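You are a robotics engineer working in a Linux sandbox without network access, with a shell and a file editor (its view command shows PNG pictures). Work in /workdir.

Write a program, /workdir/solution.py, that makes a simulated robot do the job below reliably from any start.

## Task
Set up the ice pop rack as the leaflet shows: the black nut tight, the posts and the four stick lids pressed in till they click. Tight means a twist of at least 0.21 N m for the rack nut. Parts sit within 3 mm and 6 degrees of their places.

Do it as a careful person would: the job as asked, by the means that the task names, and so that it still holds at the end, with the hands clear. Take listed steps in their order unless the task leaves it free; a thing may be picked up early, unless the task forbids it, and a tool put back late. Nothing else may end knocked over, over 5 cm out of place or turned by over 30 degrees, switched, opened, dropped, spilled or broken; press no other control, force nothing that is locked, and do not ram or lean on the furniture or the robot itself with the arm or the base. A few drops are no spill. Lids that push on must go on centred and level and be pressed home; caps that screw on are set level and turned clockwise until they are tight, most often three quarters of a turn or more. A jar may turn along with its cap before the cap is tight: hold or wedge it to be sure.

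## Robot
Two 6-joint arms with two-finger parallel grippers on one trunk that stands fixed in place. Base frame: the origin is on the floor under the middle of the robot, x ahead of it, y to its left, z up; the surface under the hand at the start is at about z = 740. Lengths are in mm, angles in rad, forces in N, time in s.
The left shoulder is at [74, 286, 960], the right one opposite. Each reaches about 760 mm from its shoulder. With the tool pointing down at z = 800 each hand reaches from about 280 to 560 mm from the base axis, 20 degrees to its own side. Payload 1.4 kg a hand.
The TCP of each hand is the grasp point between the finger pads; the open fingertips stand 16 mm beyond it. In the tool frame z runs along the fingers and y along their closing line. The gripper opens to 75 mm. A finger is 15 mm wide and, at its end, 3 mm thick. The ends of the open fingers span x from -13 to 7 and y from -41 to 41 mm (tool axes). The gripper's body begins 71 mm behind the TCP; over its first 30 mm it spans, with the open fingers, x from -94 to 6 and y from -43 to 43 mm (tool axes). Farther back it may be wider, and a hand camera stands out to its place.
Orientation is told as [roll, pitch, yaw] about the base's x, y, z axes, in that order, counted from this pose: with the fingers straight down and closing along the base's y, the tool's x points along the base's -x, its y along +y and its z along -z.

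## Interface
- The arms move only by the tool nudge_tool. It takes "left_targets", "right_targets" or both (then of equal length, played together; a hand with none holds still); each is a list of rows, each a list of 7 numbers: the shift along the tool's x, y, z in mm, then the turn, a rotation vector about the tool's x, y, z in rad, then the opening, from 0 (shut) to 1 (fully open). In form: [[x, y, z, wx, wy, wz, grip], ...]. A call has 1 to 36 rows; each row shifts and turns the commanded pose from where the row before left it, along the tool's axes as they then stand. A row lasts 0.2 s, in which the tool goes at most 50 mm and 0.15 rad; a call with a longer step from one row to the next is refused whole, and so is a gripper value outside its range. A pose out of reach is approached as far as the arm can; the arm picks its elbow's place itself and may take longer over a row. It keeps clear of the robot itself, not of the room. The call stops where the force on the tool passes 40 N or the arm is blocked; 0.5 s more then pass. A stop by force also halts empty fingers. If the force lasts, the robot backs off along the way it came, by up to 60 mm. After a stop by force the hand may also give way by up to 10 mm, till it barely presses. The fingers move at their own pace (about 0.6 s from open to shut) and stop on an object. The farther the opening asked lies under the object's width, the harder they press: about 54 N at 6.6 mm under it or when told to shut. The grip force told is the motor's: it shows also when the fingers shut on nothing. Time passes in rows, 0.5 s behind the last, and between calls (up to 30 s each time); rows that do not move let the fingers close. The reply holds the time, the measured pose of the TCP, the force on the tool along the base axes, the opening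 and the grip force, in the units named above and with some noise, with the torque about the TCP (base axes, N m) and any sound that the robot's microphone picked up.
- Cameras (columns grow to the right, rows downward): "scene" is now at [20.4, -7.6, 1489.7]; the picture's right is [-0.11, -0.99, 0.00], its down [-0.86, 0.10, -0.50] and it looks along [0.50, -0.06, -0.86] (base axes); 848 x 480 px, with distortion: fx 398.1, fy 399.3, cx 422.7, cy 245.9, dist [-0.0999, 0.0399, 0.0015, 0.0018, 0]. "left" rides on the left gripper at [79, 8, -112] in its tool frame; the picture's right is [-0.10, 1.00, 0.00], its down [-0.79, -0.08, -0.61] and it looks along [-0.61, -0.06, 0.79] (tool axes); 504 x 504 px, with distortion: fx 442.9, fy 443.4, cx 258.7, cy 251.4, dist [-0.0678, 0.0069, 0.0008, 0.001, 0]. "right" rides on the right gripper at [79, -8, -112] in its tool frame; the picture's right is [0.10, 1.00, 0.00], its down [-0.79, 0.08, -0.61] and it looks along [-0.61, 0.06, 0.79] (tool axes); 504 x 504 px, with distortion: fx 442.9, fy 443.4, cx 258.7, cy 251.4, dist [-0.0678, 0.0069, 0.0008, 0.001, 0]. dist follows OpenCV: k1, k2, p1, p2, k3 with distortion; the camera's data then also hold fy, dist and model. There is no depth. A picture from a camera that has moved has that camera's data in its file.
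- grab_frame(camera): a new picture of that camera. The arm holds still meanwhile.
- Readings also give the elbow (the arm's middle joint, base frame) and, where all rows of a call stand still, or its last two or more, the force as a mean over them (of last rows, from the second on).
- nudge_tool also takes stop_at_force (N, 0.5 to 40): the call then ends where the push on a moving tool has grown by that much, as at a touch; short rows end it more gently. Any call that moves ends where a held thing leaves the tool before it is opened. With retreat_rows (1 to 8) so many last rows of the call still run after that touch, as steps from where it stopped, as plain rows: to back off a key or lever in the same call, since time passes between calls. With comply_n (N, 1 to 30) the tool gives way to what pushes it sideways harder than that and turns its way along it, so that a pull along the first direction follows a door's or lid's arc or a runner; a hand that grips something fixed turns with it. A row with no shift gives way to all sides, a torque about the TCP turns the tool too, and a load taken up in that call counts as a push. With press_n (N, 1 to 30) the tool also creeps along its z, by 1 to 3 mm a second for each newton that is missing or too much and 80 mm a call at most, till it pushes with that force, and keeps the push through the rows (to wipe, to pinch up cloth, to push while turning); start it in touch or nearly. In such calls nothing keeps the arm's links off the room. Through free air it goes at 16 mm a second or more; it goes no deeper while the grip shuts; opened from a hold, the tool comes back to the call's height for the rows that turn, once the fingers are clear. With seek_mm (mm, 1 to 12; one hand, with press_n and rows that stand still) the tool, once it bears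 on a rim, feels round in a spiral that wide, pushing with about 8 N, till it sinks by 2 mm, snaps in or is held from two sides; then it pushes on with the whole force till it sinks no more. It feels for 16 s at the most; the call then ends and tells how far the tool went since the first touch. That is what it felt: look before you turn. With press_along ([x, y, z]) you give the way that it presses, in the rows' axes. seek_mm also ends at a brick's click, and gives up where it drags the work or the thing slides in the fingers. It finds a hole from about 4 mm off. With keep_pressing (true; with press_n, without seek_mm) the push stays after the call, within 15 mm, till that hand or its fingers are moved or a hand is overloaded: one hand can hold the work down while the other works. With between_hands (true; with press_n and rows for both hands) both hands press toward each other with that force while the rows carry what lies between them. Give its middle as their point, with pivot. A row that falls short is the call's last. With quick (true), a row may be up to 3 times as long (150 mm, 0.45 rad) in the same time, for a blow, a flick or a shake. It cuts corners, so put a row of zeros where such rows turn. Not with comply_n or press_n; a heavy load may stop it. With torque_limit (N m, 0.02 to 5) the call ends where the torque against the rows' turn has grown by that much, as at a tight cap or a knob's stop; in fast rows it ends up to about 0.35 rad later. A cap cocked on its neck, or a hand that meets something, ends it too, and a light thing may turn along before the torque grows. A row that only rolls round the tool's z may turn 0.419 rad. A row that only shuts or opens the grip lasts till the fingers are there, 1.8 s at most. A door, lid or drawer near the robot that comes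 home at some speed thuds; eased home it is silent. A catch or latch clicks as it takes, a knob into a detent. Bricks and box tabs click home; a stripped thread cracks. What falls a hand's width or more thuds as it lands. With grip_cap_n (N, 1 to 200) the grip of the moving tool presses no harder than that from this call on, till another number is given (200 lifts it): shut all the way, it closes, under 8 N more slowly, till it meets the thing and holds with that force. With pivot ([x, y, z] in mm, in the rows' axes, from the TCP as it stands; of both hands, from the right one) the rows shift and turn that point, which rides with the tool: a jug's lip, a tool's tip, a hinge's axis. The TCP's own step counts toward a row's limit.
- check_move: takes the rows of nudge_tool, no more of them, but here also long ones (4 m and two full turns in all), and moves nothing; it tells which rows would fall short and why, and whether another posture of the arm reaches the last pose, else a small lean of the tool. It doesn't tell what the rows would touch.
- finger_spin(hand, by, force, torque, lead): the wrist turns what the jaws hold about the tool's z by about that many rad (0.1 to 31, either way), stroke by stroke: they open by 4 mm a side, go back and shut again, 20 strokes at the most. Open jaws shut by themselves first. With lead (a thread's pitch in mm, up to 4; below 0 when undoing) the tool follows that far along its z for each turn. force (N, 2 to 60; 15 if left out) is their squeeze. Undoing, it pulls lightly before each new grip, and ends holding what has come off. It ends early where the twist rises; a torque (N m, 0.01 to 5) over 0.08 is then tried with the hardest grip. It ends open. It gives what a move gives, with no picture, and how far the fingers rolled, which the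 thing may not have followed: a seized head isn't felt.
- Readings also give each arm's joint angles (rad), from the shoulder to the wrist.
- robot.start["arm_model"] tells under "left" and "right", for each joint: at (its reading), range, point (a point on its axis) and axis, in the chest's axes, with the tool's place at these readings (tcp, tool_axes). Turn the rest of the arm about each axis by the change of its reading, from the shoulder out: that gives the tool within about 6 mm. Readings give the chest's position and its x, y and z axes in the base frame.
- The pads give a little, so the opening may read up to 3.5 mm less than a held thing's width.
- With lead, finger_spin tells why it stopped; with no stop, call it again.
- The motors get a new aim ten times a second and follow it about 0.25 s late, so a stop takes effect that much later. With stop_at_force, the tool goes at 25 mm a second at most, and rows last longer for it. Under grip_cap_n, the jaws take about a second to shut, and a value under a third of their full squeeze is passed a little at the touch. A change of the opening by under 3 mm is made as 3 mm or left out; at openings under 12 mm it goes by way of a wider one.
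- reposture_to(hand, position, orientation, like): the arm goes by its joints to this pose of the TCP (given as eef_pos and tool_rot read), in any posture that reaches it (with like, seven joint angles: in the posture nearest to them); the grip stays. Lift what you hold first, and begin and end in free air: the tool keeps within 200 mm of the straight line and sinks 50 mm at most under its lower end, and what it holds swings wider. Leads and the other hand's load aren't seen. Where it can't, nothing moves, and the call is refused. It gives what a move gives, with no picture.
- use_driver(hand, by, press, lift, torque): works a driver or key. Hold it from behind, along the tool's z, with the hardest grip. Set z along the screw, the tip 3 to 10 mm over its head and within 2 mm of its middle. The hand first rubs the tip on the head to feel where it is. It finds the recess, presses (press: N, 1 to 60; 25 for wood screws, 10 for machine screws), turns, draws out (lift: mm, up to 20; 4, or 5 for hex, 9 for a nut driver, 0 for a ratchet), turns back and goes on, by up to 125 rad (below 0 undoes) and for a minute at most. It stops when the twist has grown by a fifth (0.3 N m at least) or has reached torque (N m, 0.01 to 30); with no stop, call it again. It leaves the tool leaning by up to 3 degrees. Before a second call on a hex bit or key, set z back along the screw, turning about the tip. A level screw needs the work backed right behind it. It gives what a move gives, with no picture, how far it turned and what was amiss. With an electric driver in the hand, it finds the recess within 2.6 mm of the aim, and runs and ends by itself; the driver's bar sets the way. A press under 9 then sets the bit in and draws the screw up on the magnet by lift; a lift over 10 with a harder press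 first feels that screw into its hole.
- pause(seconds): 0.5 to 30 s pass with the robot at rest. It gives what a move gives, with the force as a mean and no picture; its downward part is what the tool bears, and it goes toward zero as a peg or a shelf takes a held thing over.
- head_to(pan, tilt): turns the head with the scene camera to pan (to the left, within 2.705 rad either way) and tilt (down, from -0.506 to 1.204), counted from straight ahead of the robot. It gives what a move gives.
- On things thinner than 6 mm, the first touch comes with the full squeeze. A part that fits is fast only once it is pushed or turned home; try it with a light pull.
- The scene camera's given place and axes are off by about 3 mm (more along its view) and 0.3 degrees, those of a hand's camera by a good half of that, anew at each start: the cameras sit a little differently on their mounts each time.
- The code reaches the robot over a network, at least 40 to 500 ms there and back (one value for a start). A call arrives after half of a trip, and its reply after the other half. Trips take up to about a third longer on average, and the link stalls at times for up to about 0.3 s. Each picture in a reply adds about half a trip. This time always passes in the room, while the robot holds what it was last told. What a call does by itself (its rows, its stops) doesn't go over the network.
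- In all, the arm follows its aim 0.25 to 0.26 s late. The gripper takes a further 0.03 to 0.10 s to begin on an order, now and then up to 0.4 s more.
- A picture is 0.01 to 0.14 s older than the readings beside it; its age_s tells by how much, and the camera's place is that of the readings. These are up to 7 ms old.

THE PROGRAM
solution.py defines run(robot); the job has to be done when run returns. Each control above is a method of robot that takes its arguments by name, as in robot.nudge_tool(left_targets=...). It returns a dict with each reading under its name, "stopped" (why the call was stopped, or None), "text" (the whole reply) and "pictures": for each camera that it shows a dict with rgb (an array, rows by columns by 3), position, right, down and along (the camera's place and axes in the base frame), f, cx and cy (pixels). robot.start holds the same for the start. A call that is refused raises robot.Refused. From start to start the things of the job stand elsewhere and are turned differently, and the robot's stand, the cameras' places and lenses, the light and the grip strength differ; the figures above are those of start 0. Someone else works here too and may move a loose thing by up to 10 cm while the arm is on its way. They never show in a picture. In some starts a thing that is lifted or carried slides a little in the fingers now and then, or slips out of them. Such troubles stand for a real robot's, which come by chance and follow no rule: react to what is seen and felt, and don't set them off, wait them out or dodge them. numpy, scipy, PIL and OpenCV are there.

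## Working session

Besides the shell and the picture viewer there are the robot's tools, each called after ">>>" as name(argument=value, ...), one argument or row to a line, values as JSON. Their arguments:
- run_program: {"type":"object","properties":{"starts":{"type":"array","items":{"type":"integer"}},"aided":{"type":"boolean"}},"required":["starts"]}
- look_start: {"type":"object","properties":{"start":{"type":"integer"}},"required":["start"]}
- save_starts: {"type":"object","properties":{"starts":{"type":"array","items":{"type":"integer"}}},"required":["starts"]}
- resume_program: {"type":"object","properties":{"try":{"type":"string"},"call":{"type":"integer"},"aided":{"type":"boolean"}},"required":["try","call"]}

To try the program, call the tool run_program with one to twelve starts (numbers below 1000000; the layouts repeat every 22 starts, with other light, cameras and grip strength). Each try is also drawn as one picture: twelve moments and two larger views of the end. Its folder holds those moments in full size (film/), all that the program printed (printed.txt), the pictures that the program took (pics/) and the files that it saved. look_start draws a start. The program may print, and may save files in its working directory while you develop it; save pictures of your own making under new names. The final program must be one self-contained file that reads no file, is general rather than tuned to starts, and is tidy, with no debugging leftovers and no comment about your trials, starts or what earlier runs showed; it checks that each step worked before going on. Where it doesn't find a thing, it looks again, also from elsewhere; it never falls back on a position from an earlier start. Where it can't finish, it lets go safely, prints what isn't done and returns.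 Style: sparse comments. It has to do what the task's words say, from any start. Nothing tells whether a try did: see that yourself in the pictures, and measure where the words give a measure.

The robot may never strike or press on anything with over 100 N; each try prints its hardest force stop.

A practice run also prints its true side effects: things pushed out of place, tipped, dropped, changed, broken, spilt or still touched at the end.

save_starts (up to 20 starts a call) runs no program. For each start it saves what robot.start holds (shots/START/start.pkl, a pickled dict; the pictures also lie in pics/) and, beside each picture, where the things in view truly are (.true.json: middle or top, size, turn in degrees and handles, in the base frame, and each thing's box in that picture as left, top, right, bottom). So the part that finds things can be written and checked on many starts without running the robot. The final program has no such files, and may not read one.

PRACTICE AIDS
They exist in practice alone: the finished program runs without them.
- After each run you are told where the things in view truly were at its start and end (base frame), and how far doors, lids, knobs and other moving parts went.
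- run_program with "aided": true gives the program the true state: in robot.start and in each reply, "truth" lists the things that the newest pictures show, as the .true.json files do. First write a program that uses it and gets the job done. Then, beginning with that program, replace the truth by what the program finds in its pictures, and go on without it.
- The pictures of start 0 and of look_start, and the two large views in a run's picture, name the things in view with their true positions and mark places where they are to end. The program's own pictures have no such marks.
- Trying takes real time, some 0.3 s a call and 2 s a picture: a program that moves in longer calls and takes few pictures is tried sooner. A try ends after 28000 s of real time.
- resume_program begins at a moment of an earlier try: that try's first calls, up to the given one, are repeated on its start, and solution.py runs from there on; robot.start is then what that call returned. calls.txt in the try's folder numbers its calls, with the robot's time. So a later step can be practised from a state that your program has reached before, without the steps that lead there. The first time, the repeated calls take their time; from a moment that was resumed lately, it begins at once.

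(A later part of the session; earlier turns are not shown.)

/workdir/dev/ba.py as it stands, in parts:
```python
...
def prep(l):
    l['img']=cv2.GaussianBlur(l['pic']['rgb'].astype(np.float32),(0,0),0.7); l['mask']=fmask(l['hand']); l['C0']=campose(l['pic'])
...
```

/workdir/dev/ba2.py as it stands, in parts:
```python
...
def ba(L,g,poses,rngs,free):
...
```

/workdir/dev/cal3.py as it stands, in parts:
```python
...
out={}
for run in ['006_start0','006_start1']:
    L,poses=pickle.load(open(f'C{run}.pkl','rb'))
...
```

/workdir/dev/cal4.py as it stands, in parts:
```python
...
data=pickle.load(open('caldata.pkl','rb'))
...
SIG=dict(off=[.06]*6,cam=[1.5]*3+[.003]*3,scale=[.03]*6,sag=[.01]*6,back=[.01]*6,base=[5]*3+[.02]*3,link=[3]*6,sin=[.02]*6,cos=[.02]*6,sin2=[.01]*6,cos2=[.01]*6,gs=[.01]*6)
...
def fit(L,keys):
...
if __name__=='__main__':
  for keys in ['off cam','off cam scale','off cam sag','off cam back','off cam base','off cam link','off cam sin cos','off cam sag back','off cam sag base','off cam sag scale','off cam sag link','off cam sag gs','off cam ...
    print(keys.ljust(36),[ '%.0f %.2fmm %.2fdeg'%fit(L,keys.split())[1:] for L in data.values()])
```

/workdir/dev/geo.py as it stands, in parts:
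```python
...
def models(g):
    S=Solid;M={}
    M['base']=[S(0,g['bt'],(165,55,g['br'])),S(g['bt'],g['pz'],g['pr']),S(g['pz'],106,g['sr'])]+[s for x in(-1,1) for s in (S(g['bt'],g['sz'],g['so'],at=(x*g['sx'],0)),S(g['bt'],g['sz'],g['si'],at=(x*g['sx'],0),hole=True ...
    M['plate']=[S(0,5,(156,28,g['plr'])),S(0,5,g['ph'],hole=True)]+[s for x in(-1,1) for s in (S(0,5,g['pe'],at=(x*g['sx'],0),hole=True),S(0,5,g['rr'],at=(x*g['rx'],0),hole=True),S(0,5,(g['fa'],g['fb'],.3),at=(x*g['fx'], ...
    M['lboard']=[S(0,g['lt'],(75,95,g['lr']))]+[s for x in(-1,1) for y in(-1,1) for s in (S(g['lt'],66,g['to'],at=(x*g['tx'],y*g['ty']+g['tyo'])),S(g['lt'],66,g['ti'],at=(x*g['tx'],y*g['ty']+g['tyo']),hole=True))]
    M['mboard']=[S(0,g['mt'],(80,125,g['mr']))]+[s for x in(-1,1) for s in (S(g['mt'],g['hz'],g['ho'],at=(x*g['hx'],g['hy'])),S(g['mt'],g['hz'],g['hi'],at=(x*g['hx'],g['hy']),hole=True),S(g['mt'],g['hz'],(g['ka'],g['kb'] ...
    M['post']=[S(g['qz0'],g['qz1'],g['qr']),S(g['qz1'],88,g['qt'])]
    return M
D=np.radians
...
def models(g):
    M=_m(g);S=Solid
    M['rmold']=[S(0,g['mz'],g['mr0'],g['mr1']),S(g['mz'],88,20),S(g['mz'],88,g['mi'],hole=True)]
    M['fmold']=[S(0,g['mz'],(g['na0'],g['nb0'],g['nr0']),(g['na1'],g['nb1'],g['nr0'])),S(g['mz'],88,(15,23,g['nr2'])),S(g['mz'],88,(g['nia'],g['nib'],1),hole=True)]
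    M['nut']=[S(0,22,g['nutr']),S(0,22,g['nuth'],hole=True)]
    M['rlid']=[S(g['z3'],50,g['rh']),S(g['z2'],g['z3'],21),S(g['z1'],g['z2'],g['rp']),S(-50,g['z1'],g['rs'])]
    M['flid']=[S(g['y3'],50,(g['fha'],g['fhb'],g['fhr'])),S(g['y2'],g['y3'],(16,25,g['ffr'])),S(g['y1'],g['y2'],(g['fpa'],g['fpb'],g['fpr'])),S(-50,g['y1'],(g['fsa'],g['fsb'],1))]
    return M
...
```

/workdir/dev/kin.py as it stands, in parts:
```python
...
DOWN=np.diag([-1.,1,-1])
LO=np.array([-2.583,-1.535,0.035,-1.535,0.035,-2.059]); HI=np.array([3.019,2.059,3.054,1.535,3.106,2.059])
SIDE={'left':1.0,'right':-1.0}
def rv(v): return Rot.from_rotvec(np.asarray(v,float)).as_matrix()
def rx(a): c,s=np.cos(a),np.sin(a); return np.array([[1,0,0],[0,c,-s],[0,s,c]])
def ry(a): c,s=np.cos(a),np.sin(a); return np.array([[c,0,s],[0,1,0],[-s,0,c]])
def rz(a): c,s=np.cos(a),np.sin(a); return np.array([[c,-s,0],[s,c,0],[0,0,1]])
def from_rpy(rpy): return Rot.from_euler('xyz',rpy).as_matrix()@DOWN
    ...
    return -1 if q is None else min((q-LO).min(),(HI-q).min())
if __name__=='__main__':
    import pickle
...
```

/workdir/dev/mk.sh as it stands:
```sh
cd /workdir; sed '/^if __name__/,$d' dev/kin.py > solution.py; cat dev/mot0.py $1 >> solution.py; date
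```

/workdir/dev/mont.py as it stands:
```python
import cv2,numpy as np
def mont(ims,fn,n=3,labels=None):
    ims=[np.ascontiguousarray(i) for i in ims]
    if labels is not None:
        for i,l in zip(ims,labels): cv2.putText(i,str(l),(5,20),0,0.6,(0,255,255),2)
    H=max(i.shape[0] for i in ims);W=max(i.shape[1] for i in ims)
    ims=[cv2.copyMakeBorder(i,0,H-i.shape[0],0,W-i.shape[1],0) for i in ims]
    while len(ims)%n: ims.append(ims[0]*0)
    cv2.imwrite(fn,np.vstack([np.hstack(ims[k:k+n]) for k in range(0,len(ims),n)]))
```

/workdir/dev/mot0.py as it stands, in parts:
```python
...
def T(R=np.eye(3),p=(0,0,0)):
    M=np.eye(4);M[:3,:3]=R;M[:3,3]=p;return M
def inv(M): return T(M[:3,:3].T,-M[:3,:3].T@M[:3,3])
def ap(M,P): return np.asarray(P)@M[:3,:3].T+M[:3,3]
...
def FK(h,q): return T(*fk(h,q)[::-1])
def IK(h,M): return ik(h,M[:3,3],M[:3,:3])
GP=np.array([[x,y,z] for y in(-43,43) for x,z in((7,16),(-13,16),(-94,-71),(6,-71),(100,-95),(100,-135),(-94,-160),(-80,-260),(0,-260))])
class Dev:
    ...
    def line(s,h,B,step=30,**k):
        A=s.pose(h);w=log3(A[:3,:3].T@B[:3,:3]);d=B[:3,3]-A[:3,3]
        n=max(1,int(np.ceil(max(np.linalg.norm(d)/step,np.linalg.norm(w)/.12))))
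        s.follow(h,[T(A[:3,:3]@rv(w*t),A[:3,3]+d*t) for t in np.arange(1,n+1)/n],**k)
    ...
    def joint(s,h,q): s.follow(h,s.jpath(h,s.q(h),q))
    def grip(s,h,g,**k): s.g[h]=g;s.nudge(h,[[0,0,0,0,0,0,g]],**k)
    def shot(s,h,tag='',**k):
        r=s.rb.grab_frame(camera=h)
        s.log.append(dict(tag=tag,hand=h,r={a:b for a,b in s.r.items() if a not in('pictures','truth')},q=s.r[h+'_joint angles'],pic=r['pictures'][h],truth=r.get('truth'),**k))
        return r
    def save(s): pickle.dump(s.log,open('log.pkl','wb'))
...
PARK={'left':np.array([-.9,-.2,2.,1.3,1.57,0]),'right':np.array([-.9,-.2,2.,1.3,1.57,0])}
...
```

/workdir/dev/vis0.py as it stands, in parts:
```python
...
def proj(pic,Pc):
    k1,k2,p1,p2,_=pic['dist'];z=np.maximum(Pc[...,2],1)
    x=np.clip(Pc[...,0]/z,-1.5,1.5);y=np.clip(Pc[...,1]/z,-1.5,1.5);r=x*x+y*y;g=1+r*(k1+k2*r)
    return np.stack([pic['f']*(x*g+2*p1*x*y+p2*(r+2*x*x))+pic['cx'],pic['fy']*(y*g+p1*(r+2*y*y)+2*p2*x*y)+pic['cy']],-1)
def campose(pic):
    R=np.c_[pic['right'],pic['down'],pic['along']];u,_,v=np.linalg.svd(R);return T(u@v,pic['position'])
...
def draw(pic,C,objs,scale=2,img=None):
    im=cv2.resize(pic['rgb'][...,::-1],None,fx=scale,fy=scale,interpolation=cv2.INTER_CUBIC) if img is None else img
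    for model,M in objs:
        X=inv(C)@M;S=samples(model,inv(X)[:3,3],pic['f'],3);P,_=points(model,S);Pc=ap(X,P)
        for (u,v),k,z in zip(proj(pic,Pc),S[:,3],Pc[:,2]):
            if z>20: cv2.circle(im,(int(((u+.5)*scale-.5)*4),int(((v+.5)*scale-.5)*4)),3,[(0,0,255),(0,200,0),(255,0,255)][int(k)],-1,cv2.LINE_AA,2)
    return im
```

View /workdir/dev/a.png

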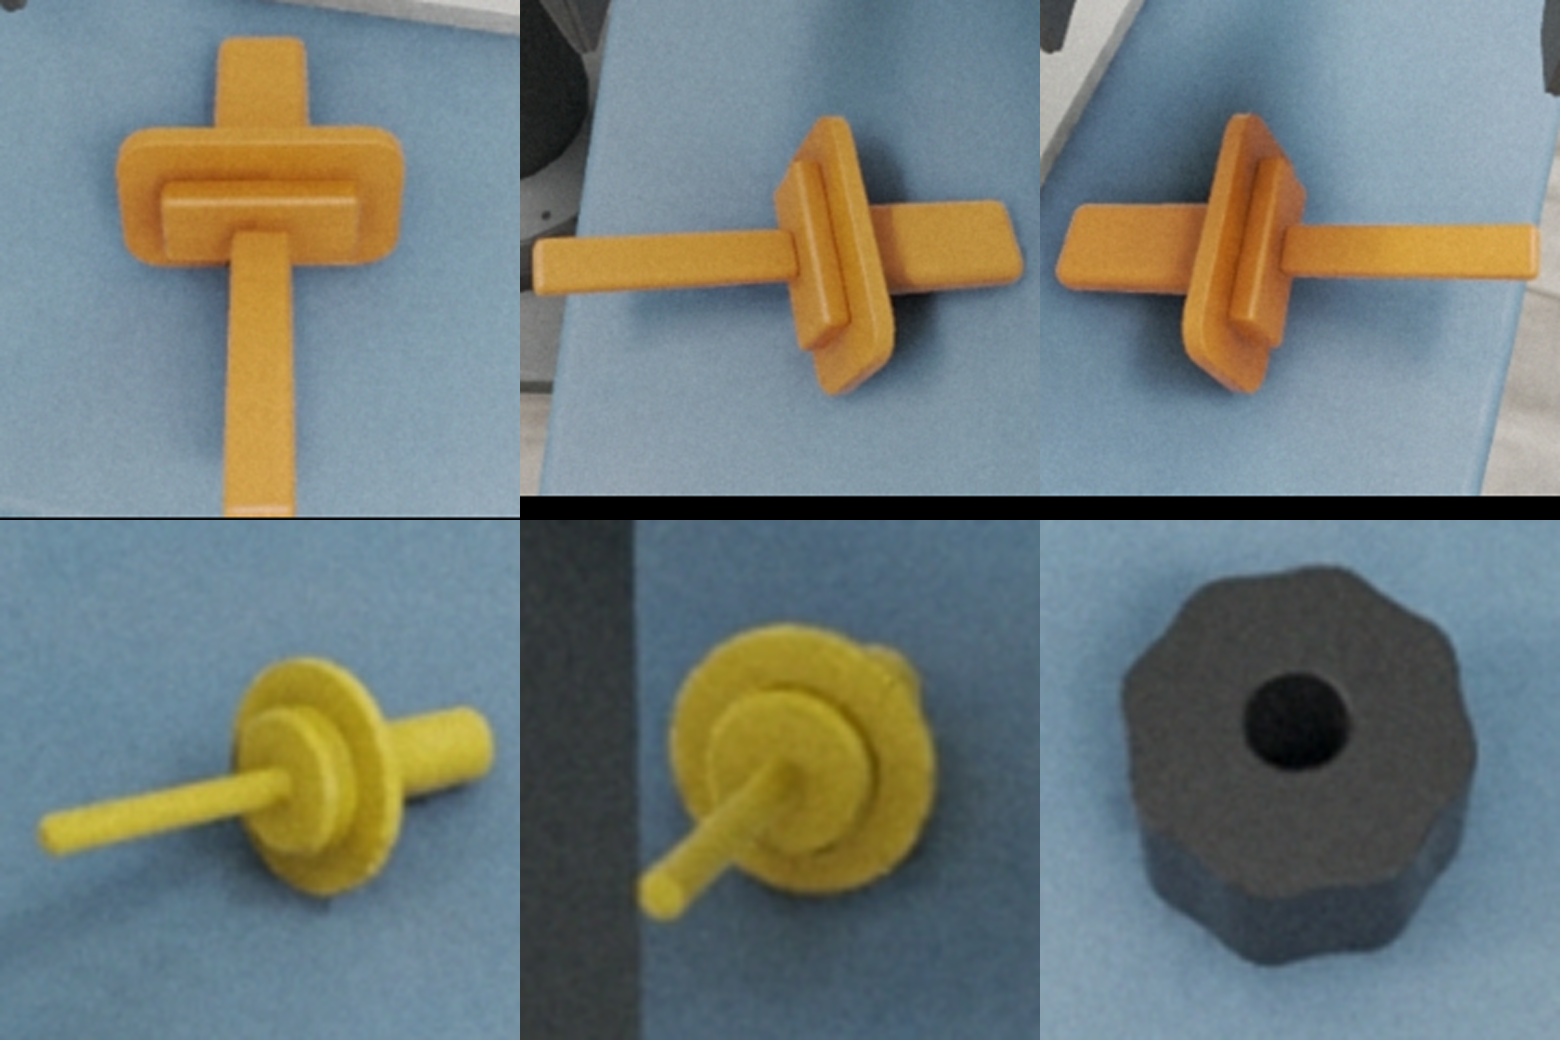

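View /workdir/dev/a1.png

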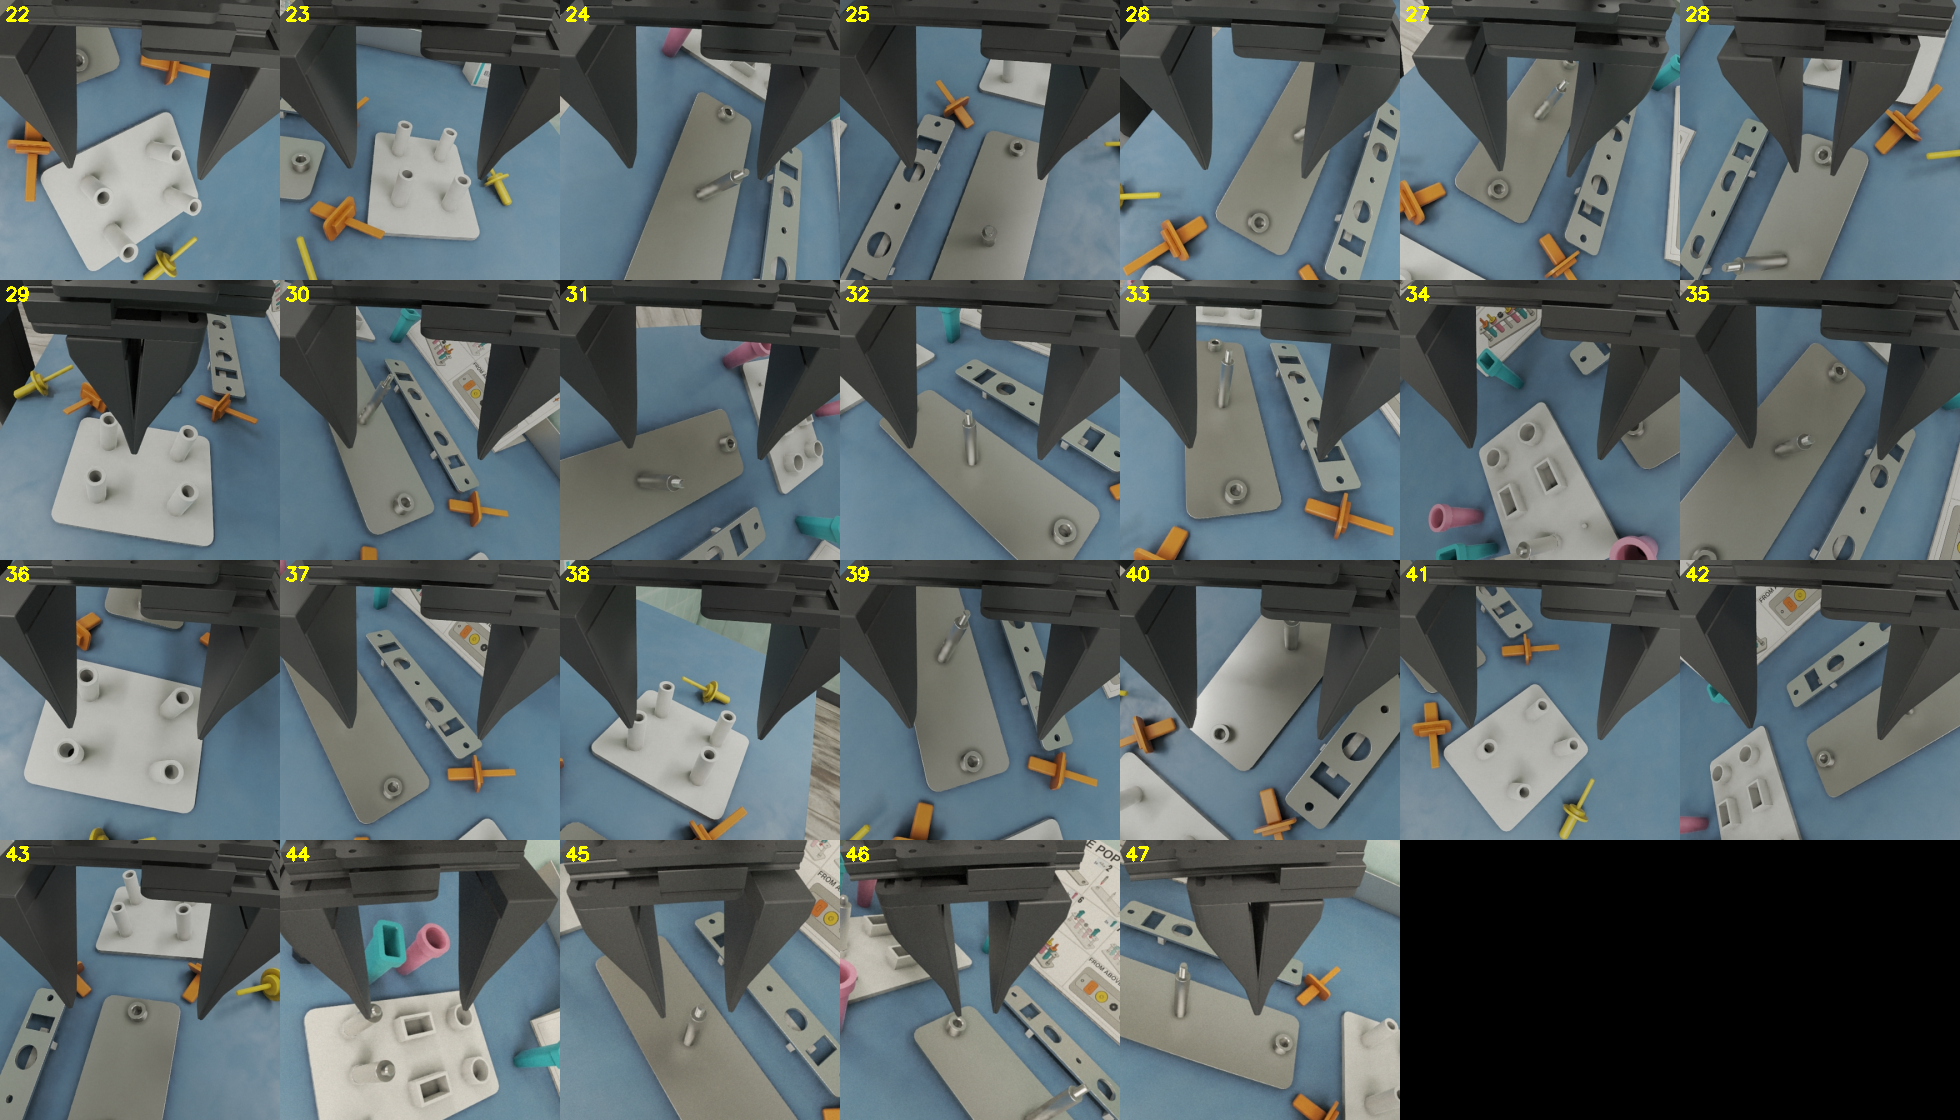

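```bash
cd /workdir/dev; python3 - <<'EOF'
from cal4 import *
SIG['base']=[15]*3+[.02]*3
P={k:fit(L,'off cam sag base'.split())[0] for k,L in data.items()}
X={h:data['006_start0',h][0]['X'] for h in SIDE}
import json
print({h:np.round(np.mean([l['X'] for r in('006_start0','006_start1') for l in data[r,h]],0),4).tolist() for h in SIDE})
open('calfix.py','w').write('CAL='+repr({(int(k[0][-1]),k[1]):{a:np.round(b,5).tolist() for a,b in p.items()} for k,p in P.items()})+'\n')
EOF
cat >> mot0.py <<'EOF'
def chain(h,q):
    s=SIDE[h];P=[];A=[]
    p=np.array([60,300*s,960.]);P.append(p);A.append(np.array([0,0,-s]))
    R=rz(-s*q[0]);p=p+R@[20,0,0];P.append(p);A.append(R[:,1])
    R=R@ry(q[1]);p=p+R@[0,0,264];P.append(p);A.append(R[:,1])
    R=R@ry(q[2]-np.pi/2);p=p+R@[245,0,60];P.append(p);A.append(R[:,1])
    R=R@ry(q[3]-np.pi/2);p=p+R@[0,0,-74];P.append(p);A.append(s*R[:,0])
    R=R@rx(s*(q[4]-np.pi/2));P.append(p);A.append(s*R[:,2]);R=R@rz(s*q[5])
    return T(R@DOWN,p+R@[-44,0,-166.3]),np.array(P),np.array(A)
def grav(h,q):
    M,P,A=chain(h,q)
    ms=[(1,(P[1]+P[2])/2,1.2),(2,(P[2]+P[3])/2,1.0),(3,(P[3]+P[4])/2,.45),(4,P[4],.4),(5,ap(M,[-35,0,-100]),.8)]
    return np.array([sum(np.cross(c-P[j],[0,0,-9.81*m])@A[j] for k,c,m in ms if k>=j) for j in range(6)])/1000
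def delta(x): return T(rv(x[3:6]),x[:3])
def true_tool(p,h,q):
    B=T(p=[60,300*SIDE[h],960])
    return B@delta(p['base'])@inv(B)@FK(h,q+p['off']+np.array(p['sag'])*grav(h,q))
def to_read(p,h,M):
    X=M
    for i in range(4): X=X@inv(true_tool(p,h,IK(h,X)))@M
    return X
def lookat(h,target,dirn,dist,a=(-.4,0,.92)):
    from scipy.optimize import least_squares
    dirn=np.array(dirn,float)/np.linalg.norm(dirn);a=np.array(a)/np.linalg.norm(a)
    def f(q):
        M=FK(h,q);c=ap(M,[79,0,-112]);v=M[:3,:3]@a
        return np.r_[c+v*dist-target,(v-dirn)*60,q[5]*3]
    s=least_squares(f,[.2,.3,1.7,.6,1.57,0],bounds=(LO+.06,HI-.06));return s.x
EOF
cat calfix.py >> mot0.py
cat > exp4.py <<'EOF'
def run(robot):
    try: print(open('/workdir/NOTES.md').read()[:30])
    except Exception as e: print(e)
    import os; print(os.getcwd(),os.listdir('.'))
    d=Dev(robot)
    for h in SIDE: d.joint(h,PARK[h])
    d.grip('left',0)
    def see(tg,dirn,dist):
        q=lookat('left',np.array(tg),dirn,dist,(-.3,0,.95));d.joint('left',q);d.shot('left','gripper',qr=d.q('right'))
    d.joint('right',IK('right',T(from_rpy([0,0,0]),[400,-130,930])))
    see([420,-130,1020],[.3,-1,-.1],420)
    see([410,-130,965],[.3,-1,-.1],240)
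    d.joint('right',IK('right',T(from_rpy([0,0,1.3]),[400,-130,930])))
    d.shot('left','gripper',qr=d.q('right'))
    see([420,-130,1020],[.3,-1,-.1],420)
    d.joint('right',IK('right',T(from_rpy([0,0,-1.3]),[400,-160,930])))
    d.shot('left','gripper',qr=d.q('right'))
    d.grip('right',0);d.shot('left','gripper',qr=d.q('right'))
    d.joint('left',PARK['left'])
    d.joint('right',IK('right',T(from_rpy([0,0,0]),[400,-400,930])))
    for tg,dn in [((514,-555,763),(.5,-.8,-1)),((514,-555,763),(.8,0,-1)),((596,-332,763),(1,-.5,-1)),((596,-332,763),(1,.5,-1)),((268,-371,758),(1,0,-1.5))]:
        q=lookat('right',np.array(tg),dn,215,(-.3,0,.95));print(ap(FK('right',q),GP)[:,2].min());d.joint('right',q);d.shot('right','lid')
    d.save()
EOF
cat kin.py | sed '/^if __name__/,$d' > t.py; cat mot0.py >> t.py; cat >> t.py <<'EOF'
for tg,dn,ds in [([420,-130,1020],[.3,-1,-.1],420),([410,-130,965],[.3,-1,-.1],240)]:
    q=lookat('left',np.array(tg),dn,ds,(-.3,0,.95));print(q,FK('left',q)[:3,3],ap(FK('left',q),GP)[:,2].min())
for tg,dn in [((514,-555,763),(.5,-.8,-1)),((514,-555,763),(.8,0,-1)),((596,-332,763),(1,-.5,-1)),((596,-332,763),(1,.5,-1)),((268,-371,758),(1,0,-1.5))]:
        q=lookat('right',np.array(tg),dn,215,(-.3,0,.95));print(q,FK('right',q)[:3,3],ap(FK('right',q),GP)[:,2].min())
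for y,w in((-130,0),(-130,1.3),(-160,-1.3)): print(IK('right',T(from_rpy([0,0,w]),[400,y,930])))
EOF
python3 t.py
```

```text
{'left': [[-0.097, -0.787, -0.6093, 79.0166], [0.9953, -0.0766, -0.0595, 7.6108], [0.0001, -0.6122, 0.7907, -112.9765], [0.0, 0.0, 0.0, 1.0]], 'right': [[0.0982, -0.7868, -0.6093, 79.067], [0.9952, 0.0779, 0.0598, -7.8147], [0.0005, -0.6122, 0.7907, -112.7047], [0.0, 0.0, 0.0, 1.0]]}
[-0.04  0.32  1.55  1.36  0.23 -0.51] [ 371.68  154.44 1067.04] 1010.4190213853126
[0.51 0.2  1.88 0.05 0.75 0.  ] [ 395.39  -24.48 1013.53] 947.1195399377654
[-0.27  0.96  1.02  0.9   2.08  0.  ] [ 519.22 -509.32  845.11] 809.5183103209721
[-0.73  1.08  0.77  1.09  1.12 -0.  ] [ 484.89 -583.57  847.81] 813.8782322392125
[0.16 0.85 1.24 0.66 2.05 0.  ] [ 570.72 -292.91  844.79] 810.7506018441327
[-0.33  0.99  1.02  0.83  0.98 -0.  ] [ 570.37 -378.14  840.91] 803.2084688901125
[-0.89  0.04  2.45  0.6   1.1  -0.  ] [ 241.21 -404.94  841.59] 807.5014747067502
[0.42 0.59 1.25 1.3  1.57 0.42]
[ 0.54  0.55  1.31  1.27  1.57 -0.76]
[0.27 0.37 1.58 1.19 1.57 1.57]
```

```bash
cd /workdir/dev; python3 - <<'EOF'
s=open('exp4.py').read()
s=s.replace("[.3,-1,-.1],240)","[.3,-1,-.1],260)").replace("dn,215,","dn,240,")
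s=s.replace("""    d.joint('right',IK('right',T(from_rpy([0,0,1.3]),[400,-130,930])))
    d.shot('left','gripper',qr=d.q('right'))
    see([420,-130,1020],[.3,-1,-.1],420)
""","""    see([410,-130,990],[.3,-1,-.1],340)
    d.joint('right',IK('right',T(from_rpy([0,0,1.3]),[400,-130,930])))
    d.shot('left','gripper',qr=d.q('right'))
""")
open('exp4.py','w').write(s)
EOF
sh mk.sh dev/exp4.py
```

```text
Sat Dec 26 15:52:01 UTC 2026
```

>>> run_program(
  starts=[0],
)

```text
start 0: the program ran to its end; ended at 53 s after 28 calls; force stops 0; side effects: none; picture: runs/007_start0/film.png
truly, at the start (base frame, mm): mold plate middle [564.0, -135.0, 756.0], turned -105.0 degrees; round pop mold middle [316.0, 114.0, 784.0], turned -27.0 degrees; round pop mold middle [506.0, 364.0, 784.0], turned -160.0 degrees; flat pop mold middle [623.0, 93.0, 784.0], turned -115.0 degrees; rack post middle [345.0, 265.0, 793.0], turned -90.0 degrees; rack post middle [345.0, 215.0, 793.0], turned -90.0 degrees; rack nut middle [300.0, -69.0, 751.0], turned -73.0 degrees; round stick lid middle [514.0, -555.0, 763.0], turned -112.0 degrees; flat stick lid middle [403.0, -340.0, 766.0], turned 90.0 degrees; flat stick lid middle [268.0, -371.0, 758.0], turned 10.0 degrees; rack base middle [420.0, -100.0, 793.0], turned -90.0 degrees; mold board middle [425.0, 215.0, 755.0], turned -90.0 degrees; plate rest middle [564.0, -135.0, 747.0], turned -105.0 degrees; lid board middle [425.0, -415.0, 773.0], turned -90.0 degrees
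truly, at the end (base frame, mm): mold plate middle [564.0, -135.0, 756.0], turned -105.0 degrees; round pop mold middle [316.0, 114.0, 784.0], turned -27.0 degrees; round pop mold middle [506.0, 364.0, 784.0], turned -160.0 degrees; flat pop mold middle [623.0, 93.0, 784.0], turned -115.0 degrees; flat pop mold middle [673.0, 179.0, 784.0], turned -74.0 degrees; rack post middle [345.0, 265.0, 793.0], turned -90.0 degrees; rack post middle [345.0, 215.0, 793.0], turned -90.0 degrees; rack nut middle [300.0, -69.0, 751.0], turned -73.0 degrees; round stick lid middle [596.0, -332.0, 763.0], turned 20.0 degrees; round stick lid middle [514.0, -555.0, 763.0], turned -112.0 degrees; flat stick lid middle [403.0, -340.0, 766.0], turned 90.0 degrees; flat stick lid middle [268.0, -371.0, 758.0], turned 10.0 degrees; lid board middle [425.0, -415.0, 773.0], turned -90.0 degrees; rack base middle [420.0, -100.0, 793.0], turned -90.0 degrees; mold board middle [425.0, 215.0, 755.0], turned -90.0 degrees
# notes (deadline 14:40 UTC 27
/workdir/runs/007_start0 ['.link', 'solution.py', 'printed.txt', 'pics']
826.3406992140356
832.352278804456
826.0510016673654
818.1554818768066
823.8809971514253
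```

```bash
cd /workdir/dev;  python3 - <<'EOF'
import pickle
from mont import *
L=pickle.load(open('../runs/007_start0/log.pkl','rb'))
mont([l['pic']['rgb'][::-1,::-1,::-1] for l in L],'a.png',4,range(20))
EOF
```

```text
(no output)
```

View /workdir/dev/a.png

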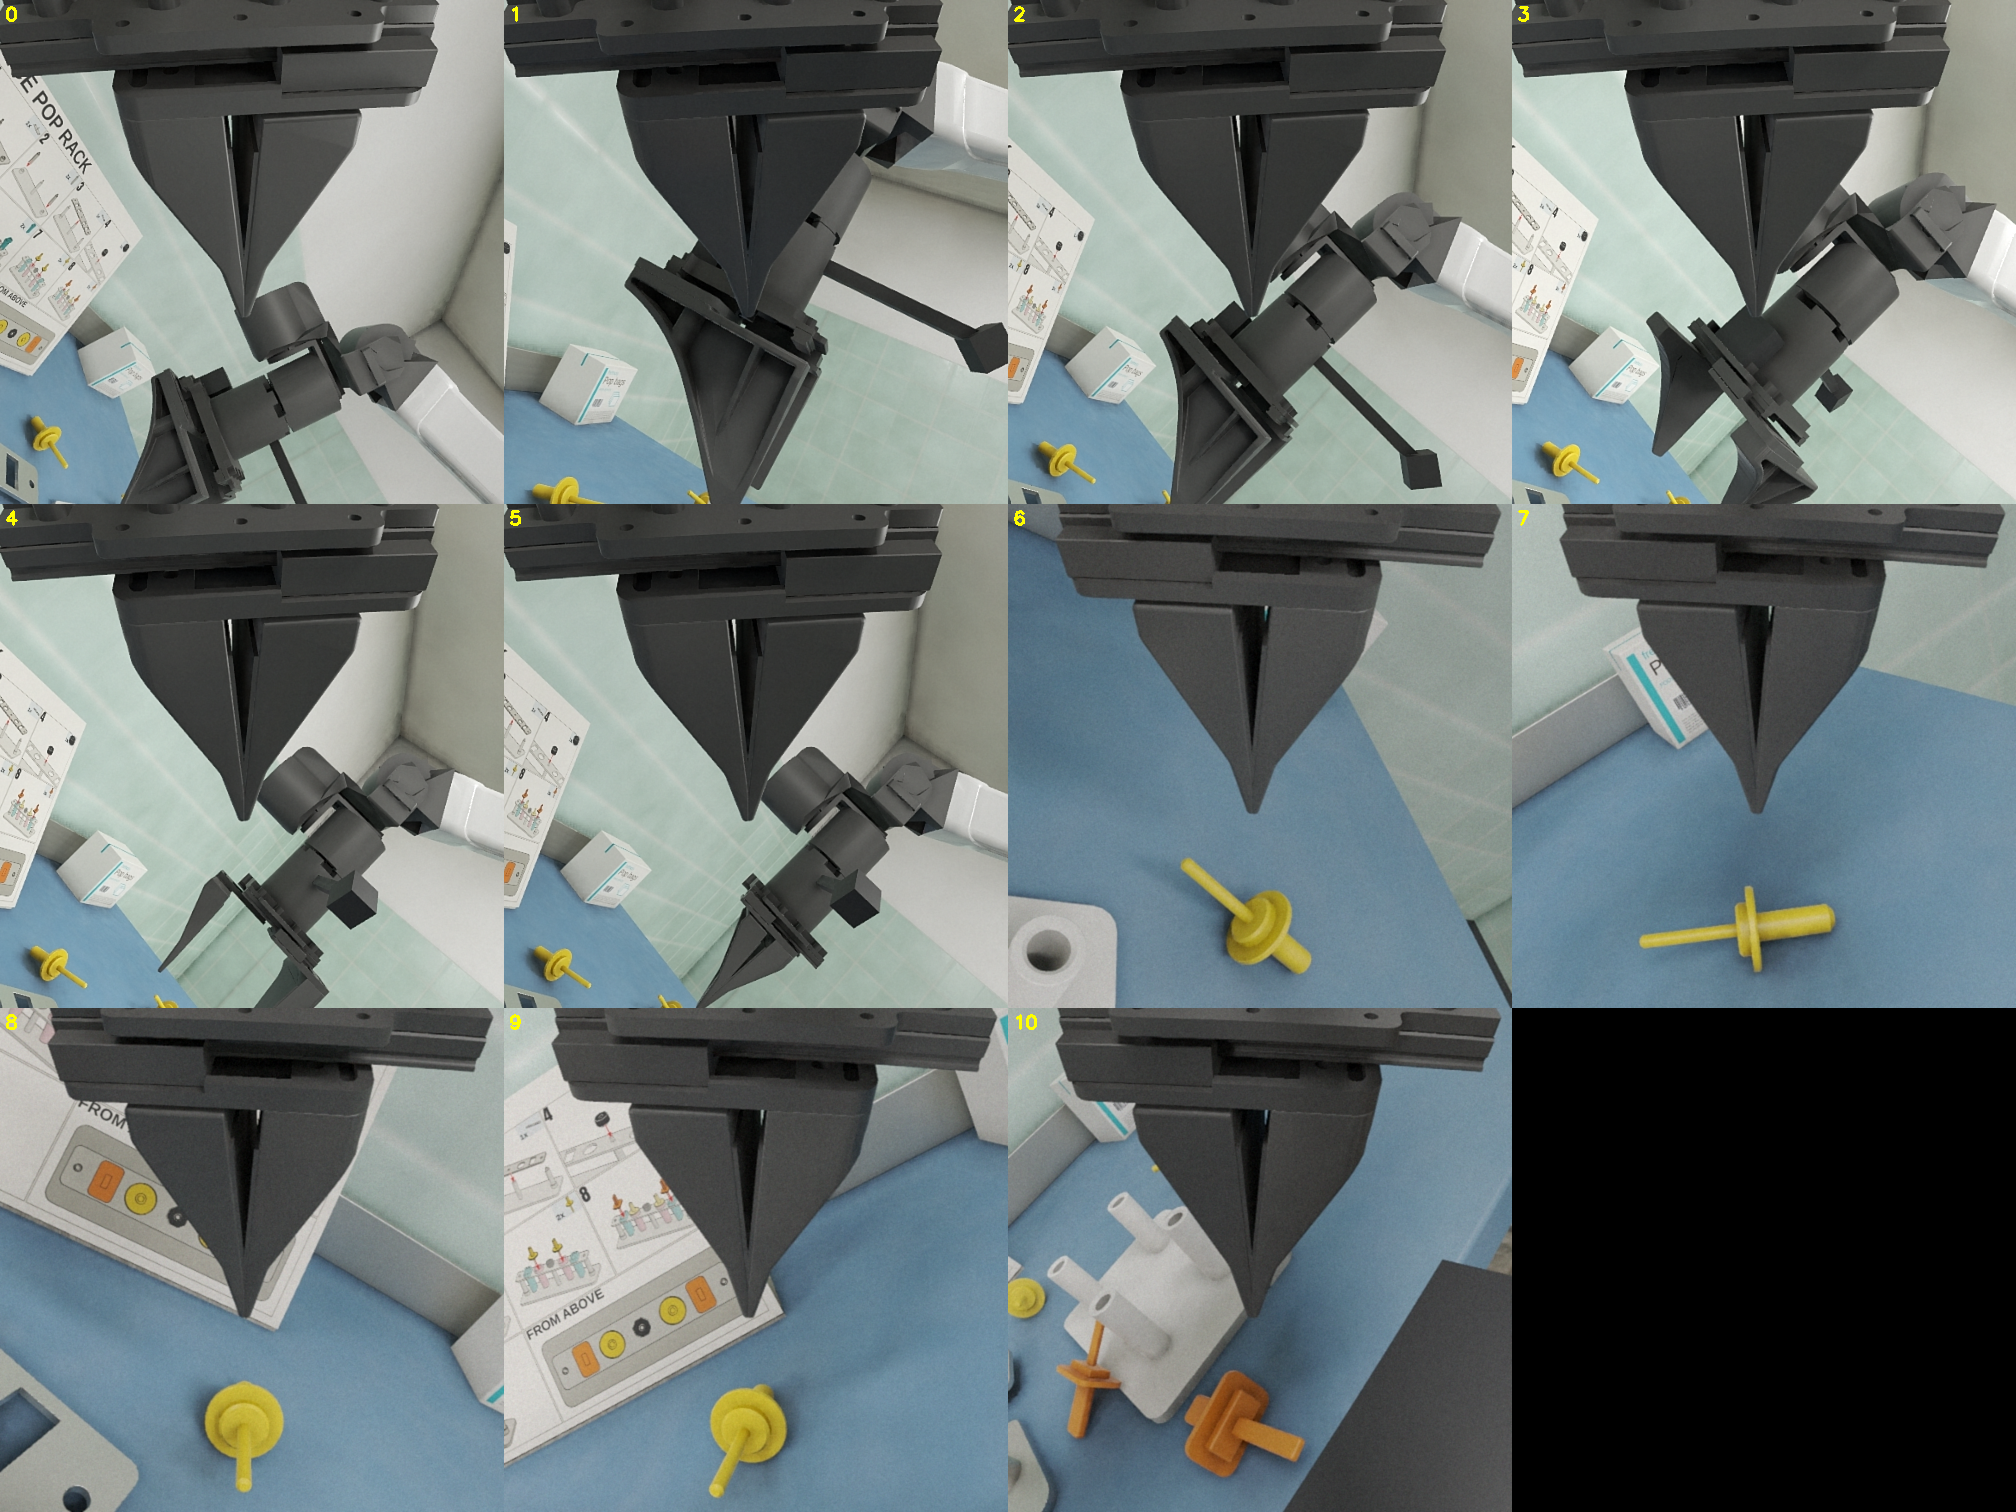

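```bash
cd /workdir/dev; sed '/^if __name__/,$d' kin.py > t.py; cat mot0.py >> t.py; cat > g1.py <<'EOF'
from t import *
from vis0 import proj,campose
from mont import *
L=pickle.load(open('../runs/007_start0/log.pkl','rb'))
def cam(l,s=0):
    h=l['hand'];q=np.delete(l['q'],2);p=CAL[s,h]
    return true_tool(p,h,q)@inv(FK(h,q))@campose(l['pic'])@delta(p['cam'])
def rect(l,axis,val,s=2.2):
    M=inv(cam(l))@true_tool(CAL[0,'right'],'right',l['qr'])
    u,z=np.meshgrid(np.arange(-130,130,1/s),np.arange(-290,30,1/s))
    P=np.stack([u,u*0+val,z] if axis=='y' else [u*0+val,u,z],-1)
    uv=proj(l['pic'],ap(M,P)).astype(np.float32)
    im=cv2.remap(l['pic']['rgb'][...,::-1],uv[...,0],uv[...,1],cv2.INTER_CUBIC)
    im=(255*(im/255.)**.6).astype(np.uint8)
    for a in range(-120,130,20): cv2.line(im,(int((a+130)*s),0),(int((a+130)*s),999),(0,0,255) if a==0 else (0,200,0),1);cv2.putText(im,str(a),(int((a+130)*s),12),0,.35,(255,0,0))
    for a in range(-280,30,20): cv2.line(im,(0,int((a+290)*s)),(999,int((a+290)*s)),(0,0,255) if a==0 else (0,200,0),1);cv2.putText(im,str(a),(0,int((a+290)*s)),0,.35,(255,0,0))
    return im
if __name__=='__main__':
    mont([rect(L[2],'y',40),rect(L[2],'y',0),rect(L[3],'x',-44),rect(L[4],'x',0),rect(L[5],'x',0),rect(L[0],'y',0)],'a.png')
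EOF
python3 g1.py
```

```text
(no output)
```

View /workdir/dev/a.png

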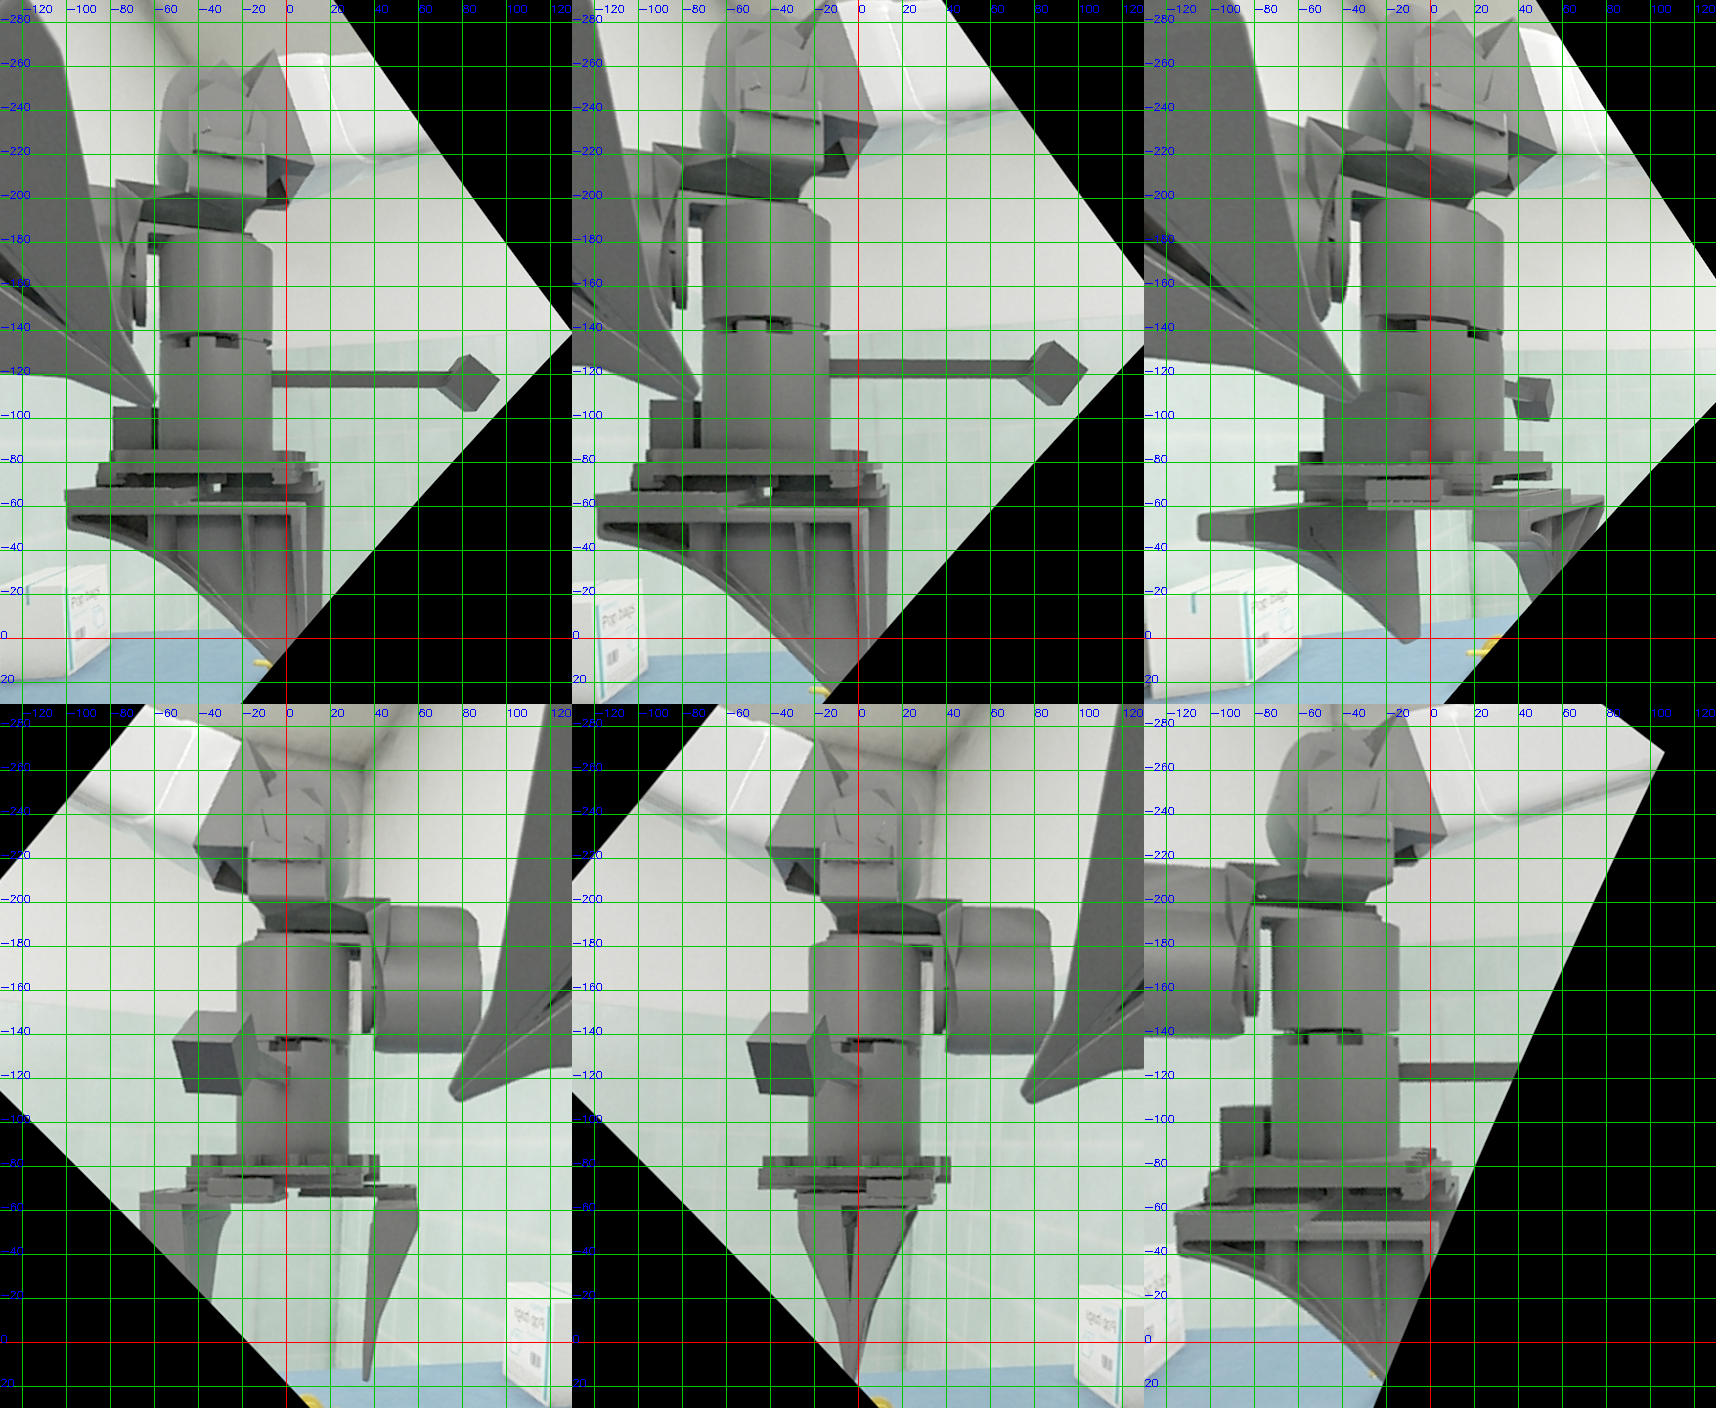

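```bash
cd /workdir
cd dev; cat > g2.py <<'EOF'
from g1 import cam
import ba2,geo
from ba import *
L5=pickle.load(open('../runs/005_start0/log.pkl','rb'));L7=pickle.load(open('../runs/007_start0/log.pkl','rb'))
L=[L5[i] for i in(9,10,11,12,13,14,4)]+L7[6:]
for l in L:
    prep(l);l['C']=l['Cp']=cam(l)
    if l['tag']=='lid': l['mask'][:]=False;l['mask'][190:,120:390]=True
_,g,_=pickle.load(open('L1.pkl','rb'))
g.update(ho=19,hi=16,rh=6.5,z3=12,z2=8,z1=2,rp=13.5,rs=3,fha=3.5,fhb=9,fhr=1.5,ffr=7,fpa=8.5,fpb=17,fpr=1,fsa=2,fsb=5,y3=12,y2=8,y1=2)
P=list(geo.POSE0)
P[-2]=('rlid',T(rz(D(-6))@ry(D(110)),(596,-332,763)))
M=models(g)
from scipy.optimize import minimize
def member(l,n):
    hsv=cv2.cvtColor(l['pic']['rgb'],cv2.COLOR_RGB2HSV);h=hsv[...,0]*2.
    return (hsv[...,1]>110)&((h>44)&(h<70) if n=='rlid' else (h>10)&(h<44))
def sil(l,n,Pm):
    m=np.zeros((504,504),np.uint8)
    for s in M[n]: cv2.fillConvexPoly(m,cv2.convexHull((proj(l['pic'],ap(inv(l['C'])@Pm,s.V))*8).astype(np.int32)),1,8,3)
    return m>0
for k in (-1,-2):
    n,P0=P[k];best=max(((sum((sil(l,n,Pm)&member(l,n)).sum() for l in L),a,Pm) for a in range(-180,180,2) for Pm in [T(rz(D(a))@ry(D(110)),P0[:3,3])]),key=lambda a:a[0]);print(best[:2]);P[k]=(n,best[2])
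ba2.POSE0=P
g,P=ba2.ba(L,g,P,[6,5,4,3,3,2,2,2],True)
print({k:round(float(g[k]),1) for k in 'rh z3 z2 z1 rp rs fha fhb fhr ffr fpa fpb fpr fsa fsb y3 y2 y1'.split()})
M=models(g);ims=[]
for i,k in [(0,-4),(1,-4),(2,-4),(11,-4),(3,-3),(5,-2),(7,-1),(8,-1),(10,-2)]:
    l=L[i];im=draw(l['pic'],l['C'],[(M[P[k][0]],P[k][1])],3);c=(proj(l['pic'],ap(inv(l['C']),P[k][1][:3,3]))*3).astype(int)
    im=cv2.copyMakeBorder(im,400,400,400,400,0);ims.append(cv2.resize(im[c[1]+40:c[1]+760,c[0]+40:c[0]+760],(560,560),interpolation=cv2.INTER_AREA))
mont(ims,'a.png')
for n,p in P[-4:]: print(n,p[:3,3],np.degrees(np.arccos(p[2,2])))
EOF
python3 g2.py | tail -8
```

```text
2 [0.57 0.61 0.28 0.59 0.68 0.71 0.66 0.73 0.74 0.79 0.79 0.49]
2 [0.58 0.61 0.29 0.59 0.68 0.72 0.66 0.75 0.75 0.8  0.8  0.5 ]
2 [0.59 0.61 0.3  0.59 0.68 0.72 0.66 0.76 0.75 0.79 0.81 0.51]
{'rh': 6.9, 'z3': 8.5, 'z2': 7.3, 'z1': 1.3, 'rp': 13.0, 'rs': 3.1, 'fha': 3.1, 'fhb': 9.2, 'fhr': 2.3, 'ffr': 6.8, 'fpa': 7.3, 'fpb': 17.0, 'fpr': 0.6, 'fsa': 0.9, 'fsb': 5.2, 'y3': 11.5, 'y2': 7.2, 'y1': 1.3}
flid [ 268.27 -371.11  757.64] 106.4846433643699
flid [ 402.58 -339.68  765.64] 115.59508138648395
rlid [ 595.92 -331.82  763.05] 111.50477648944423
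rlid [ 513.81 -555.08  763.05] 112.11660930322877
```

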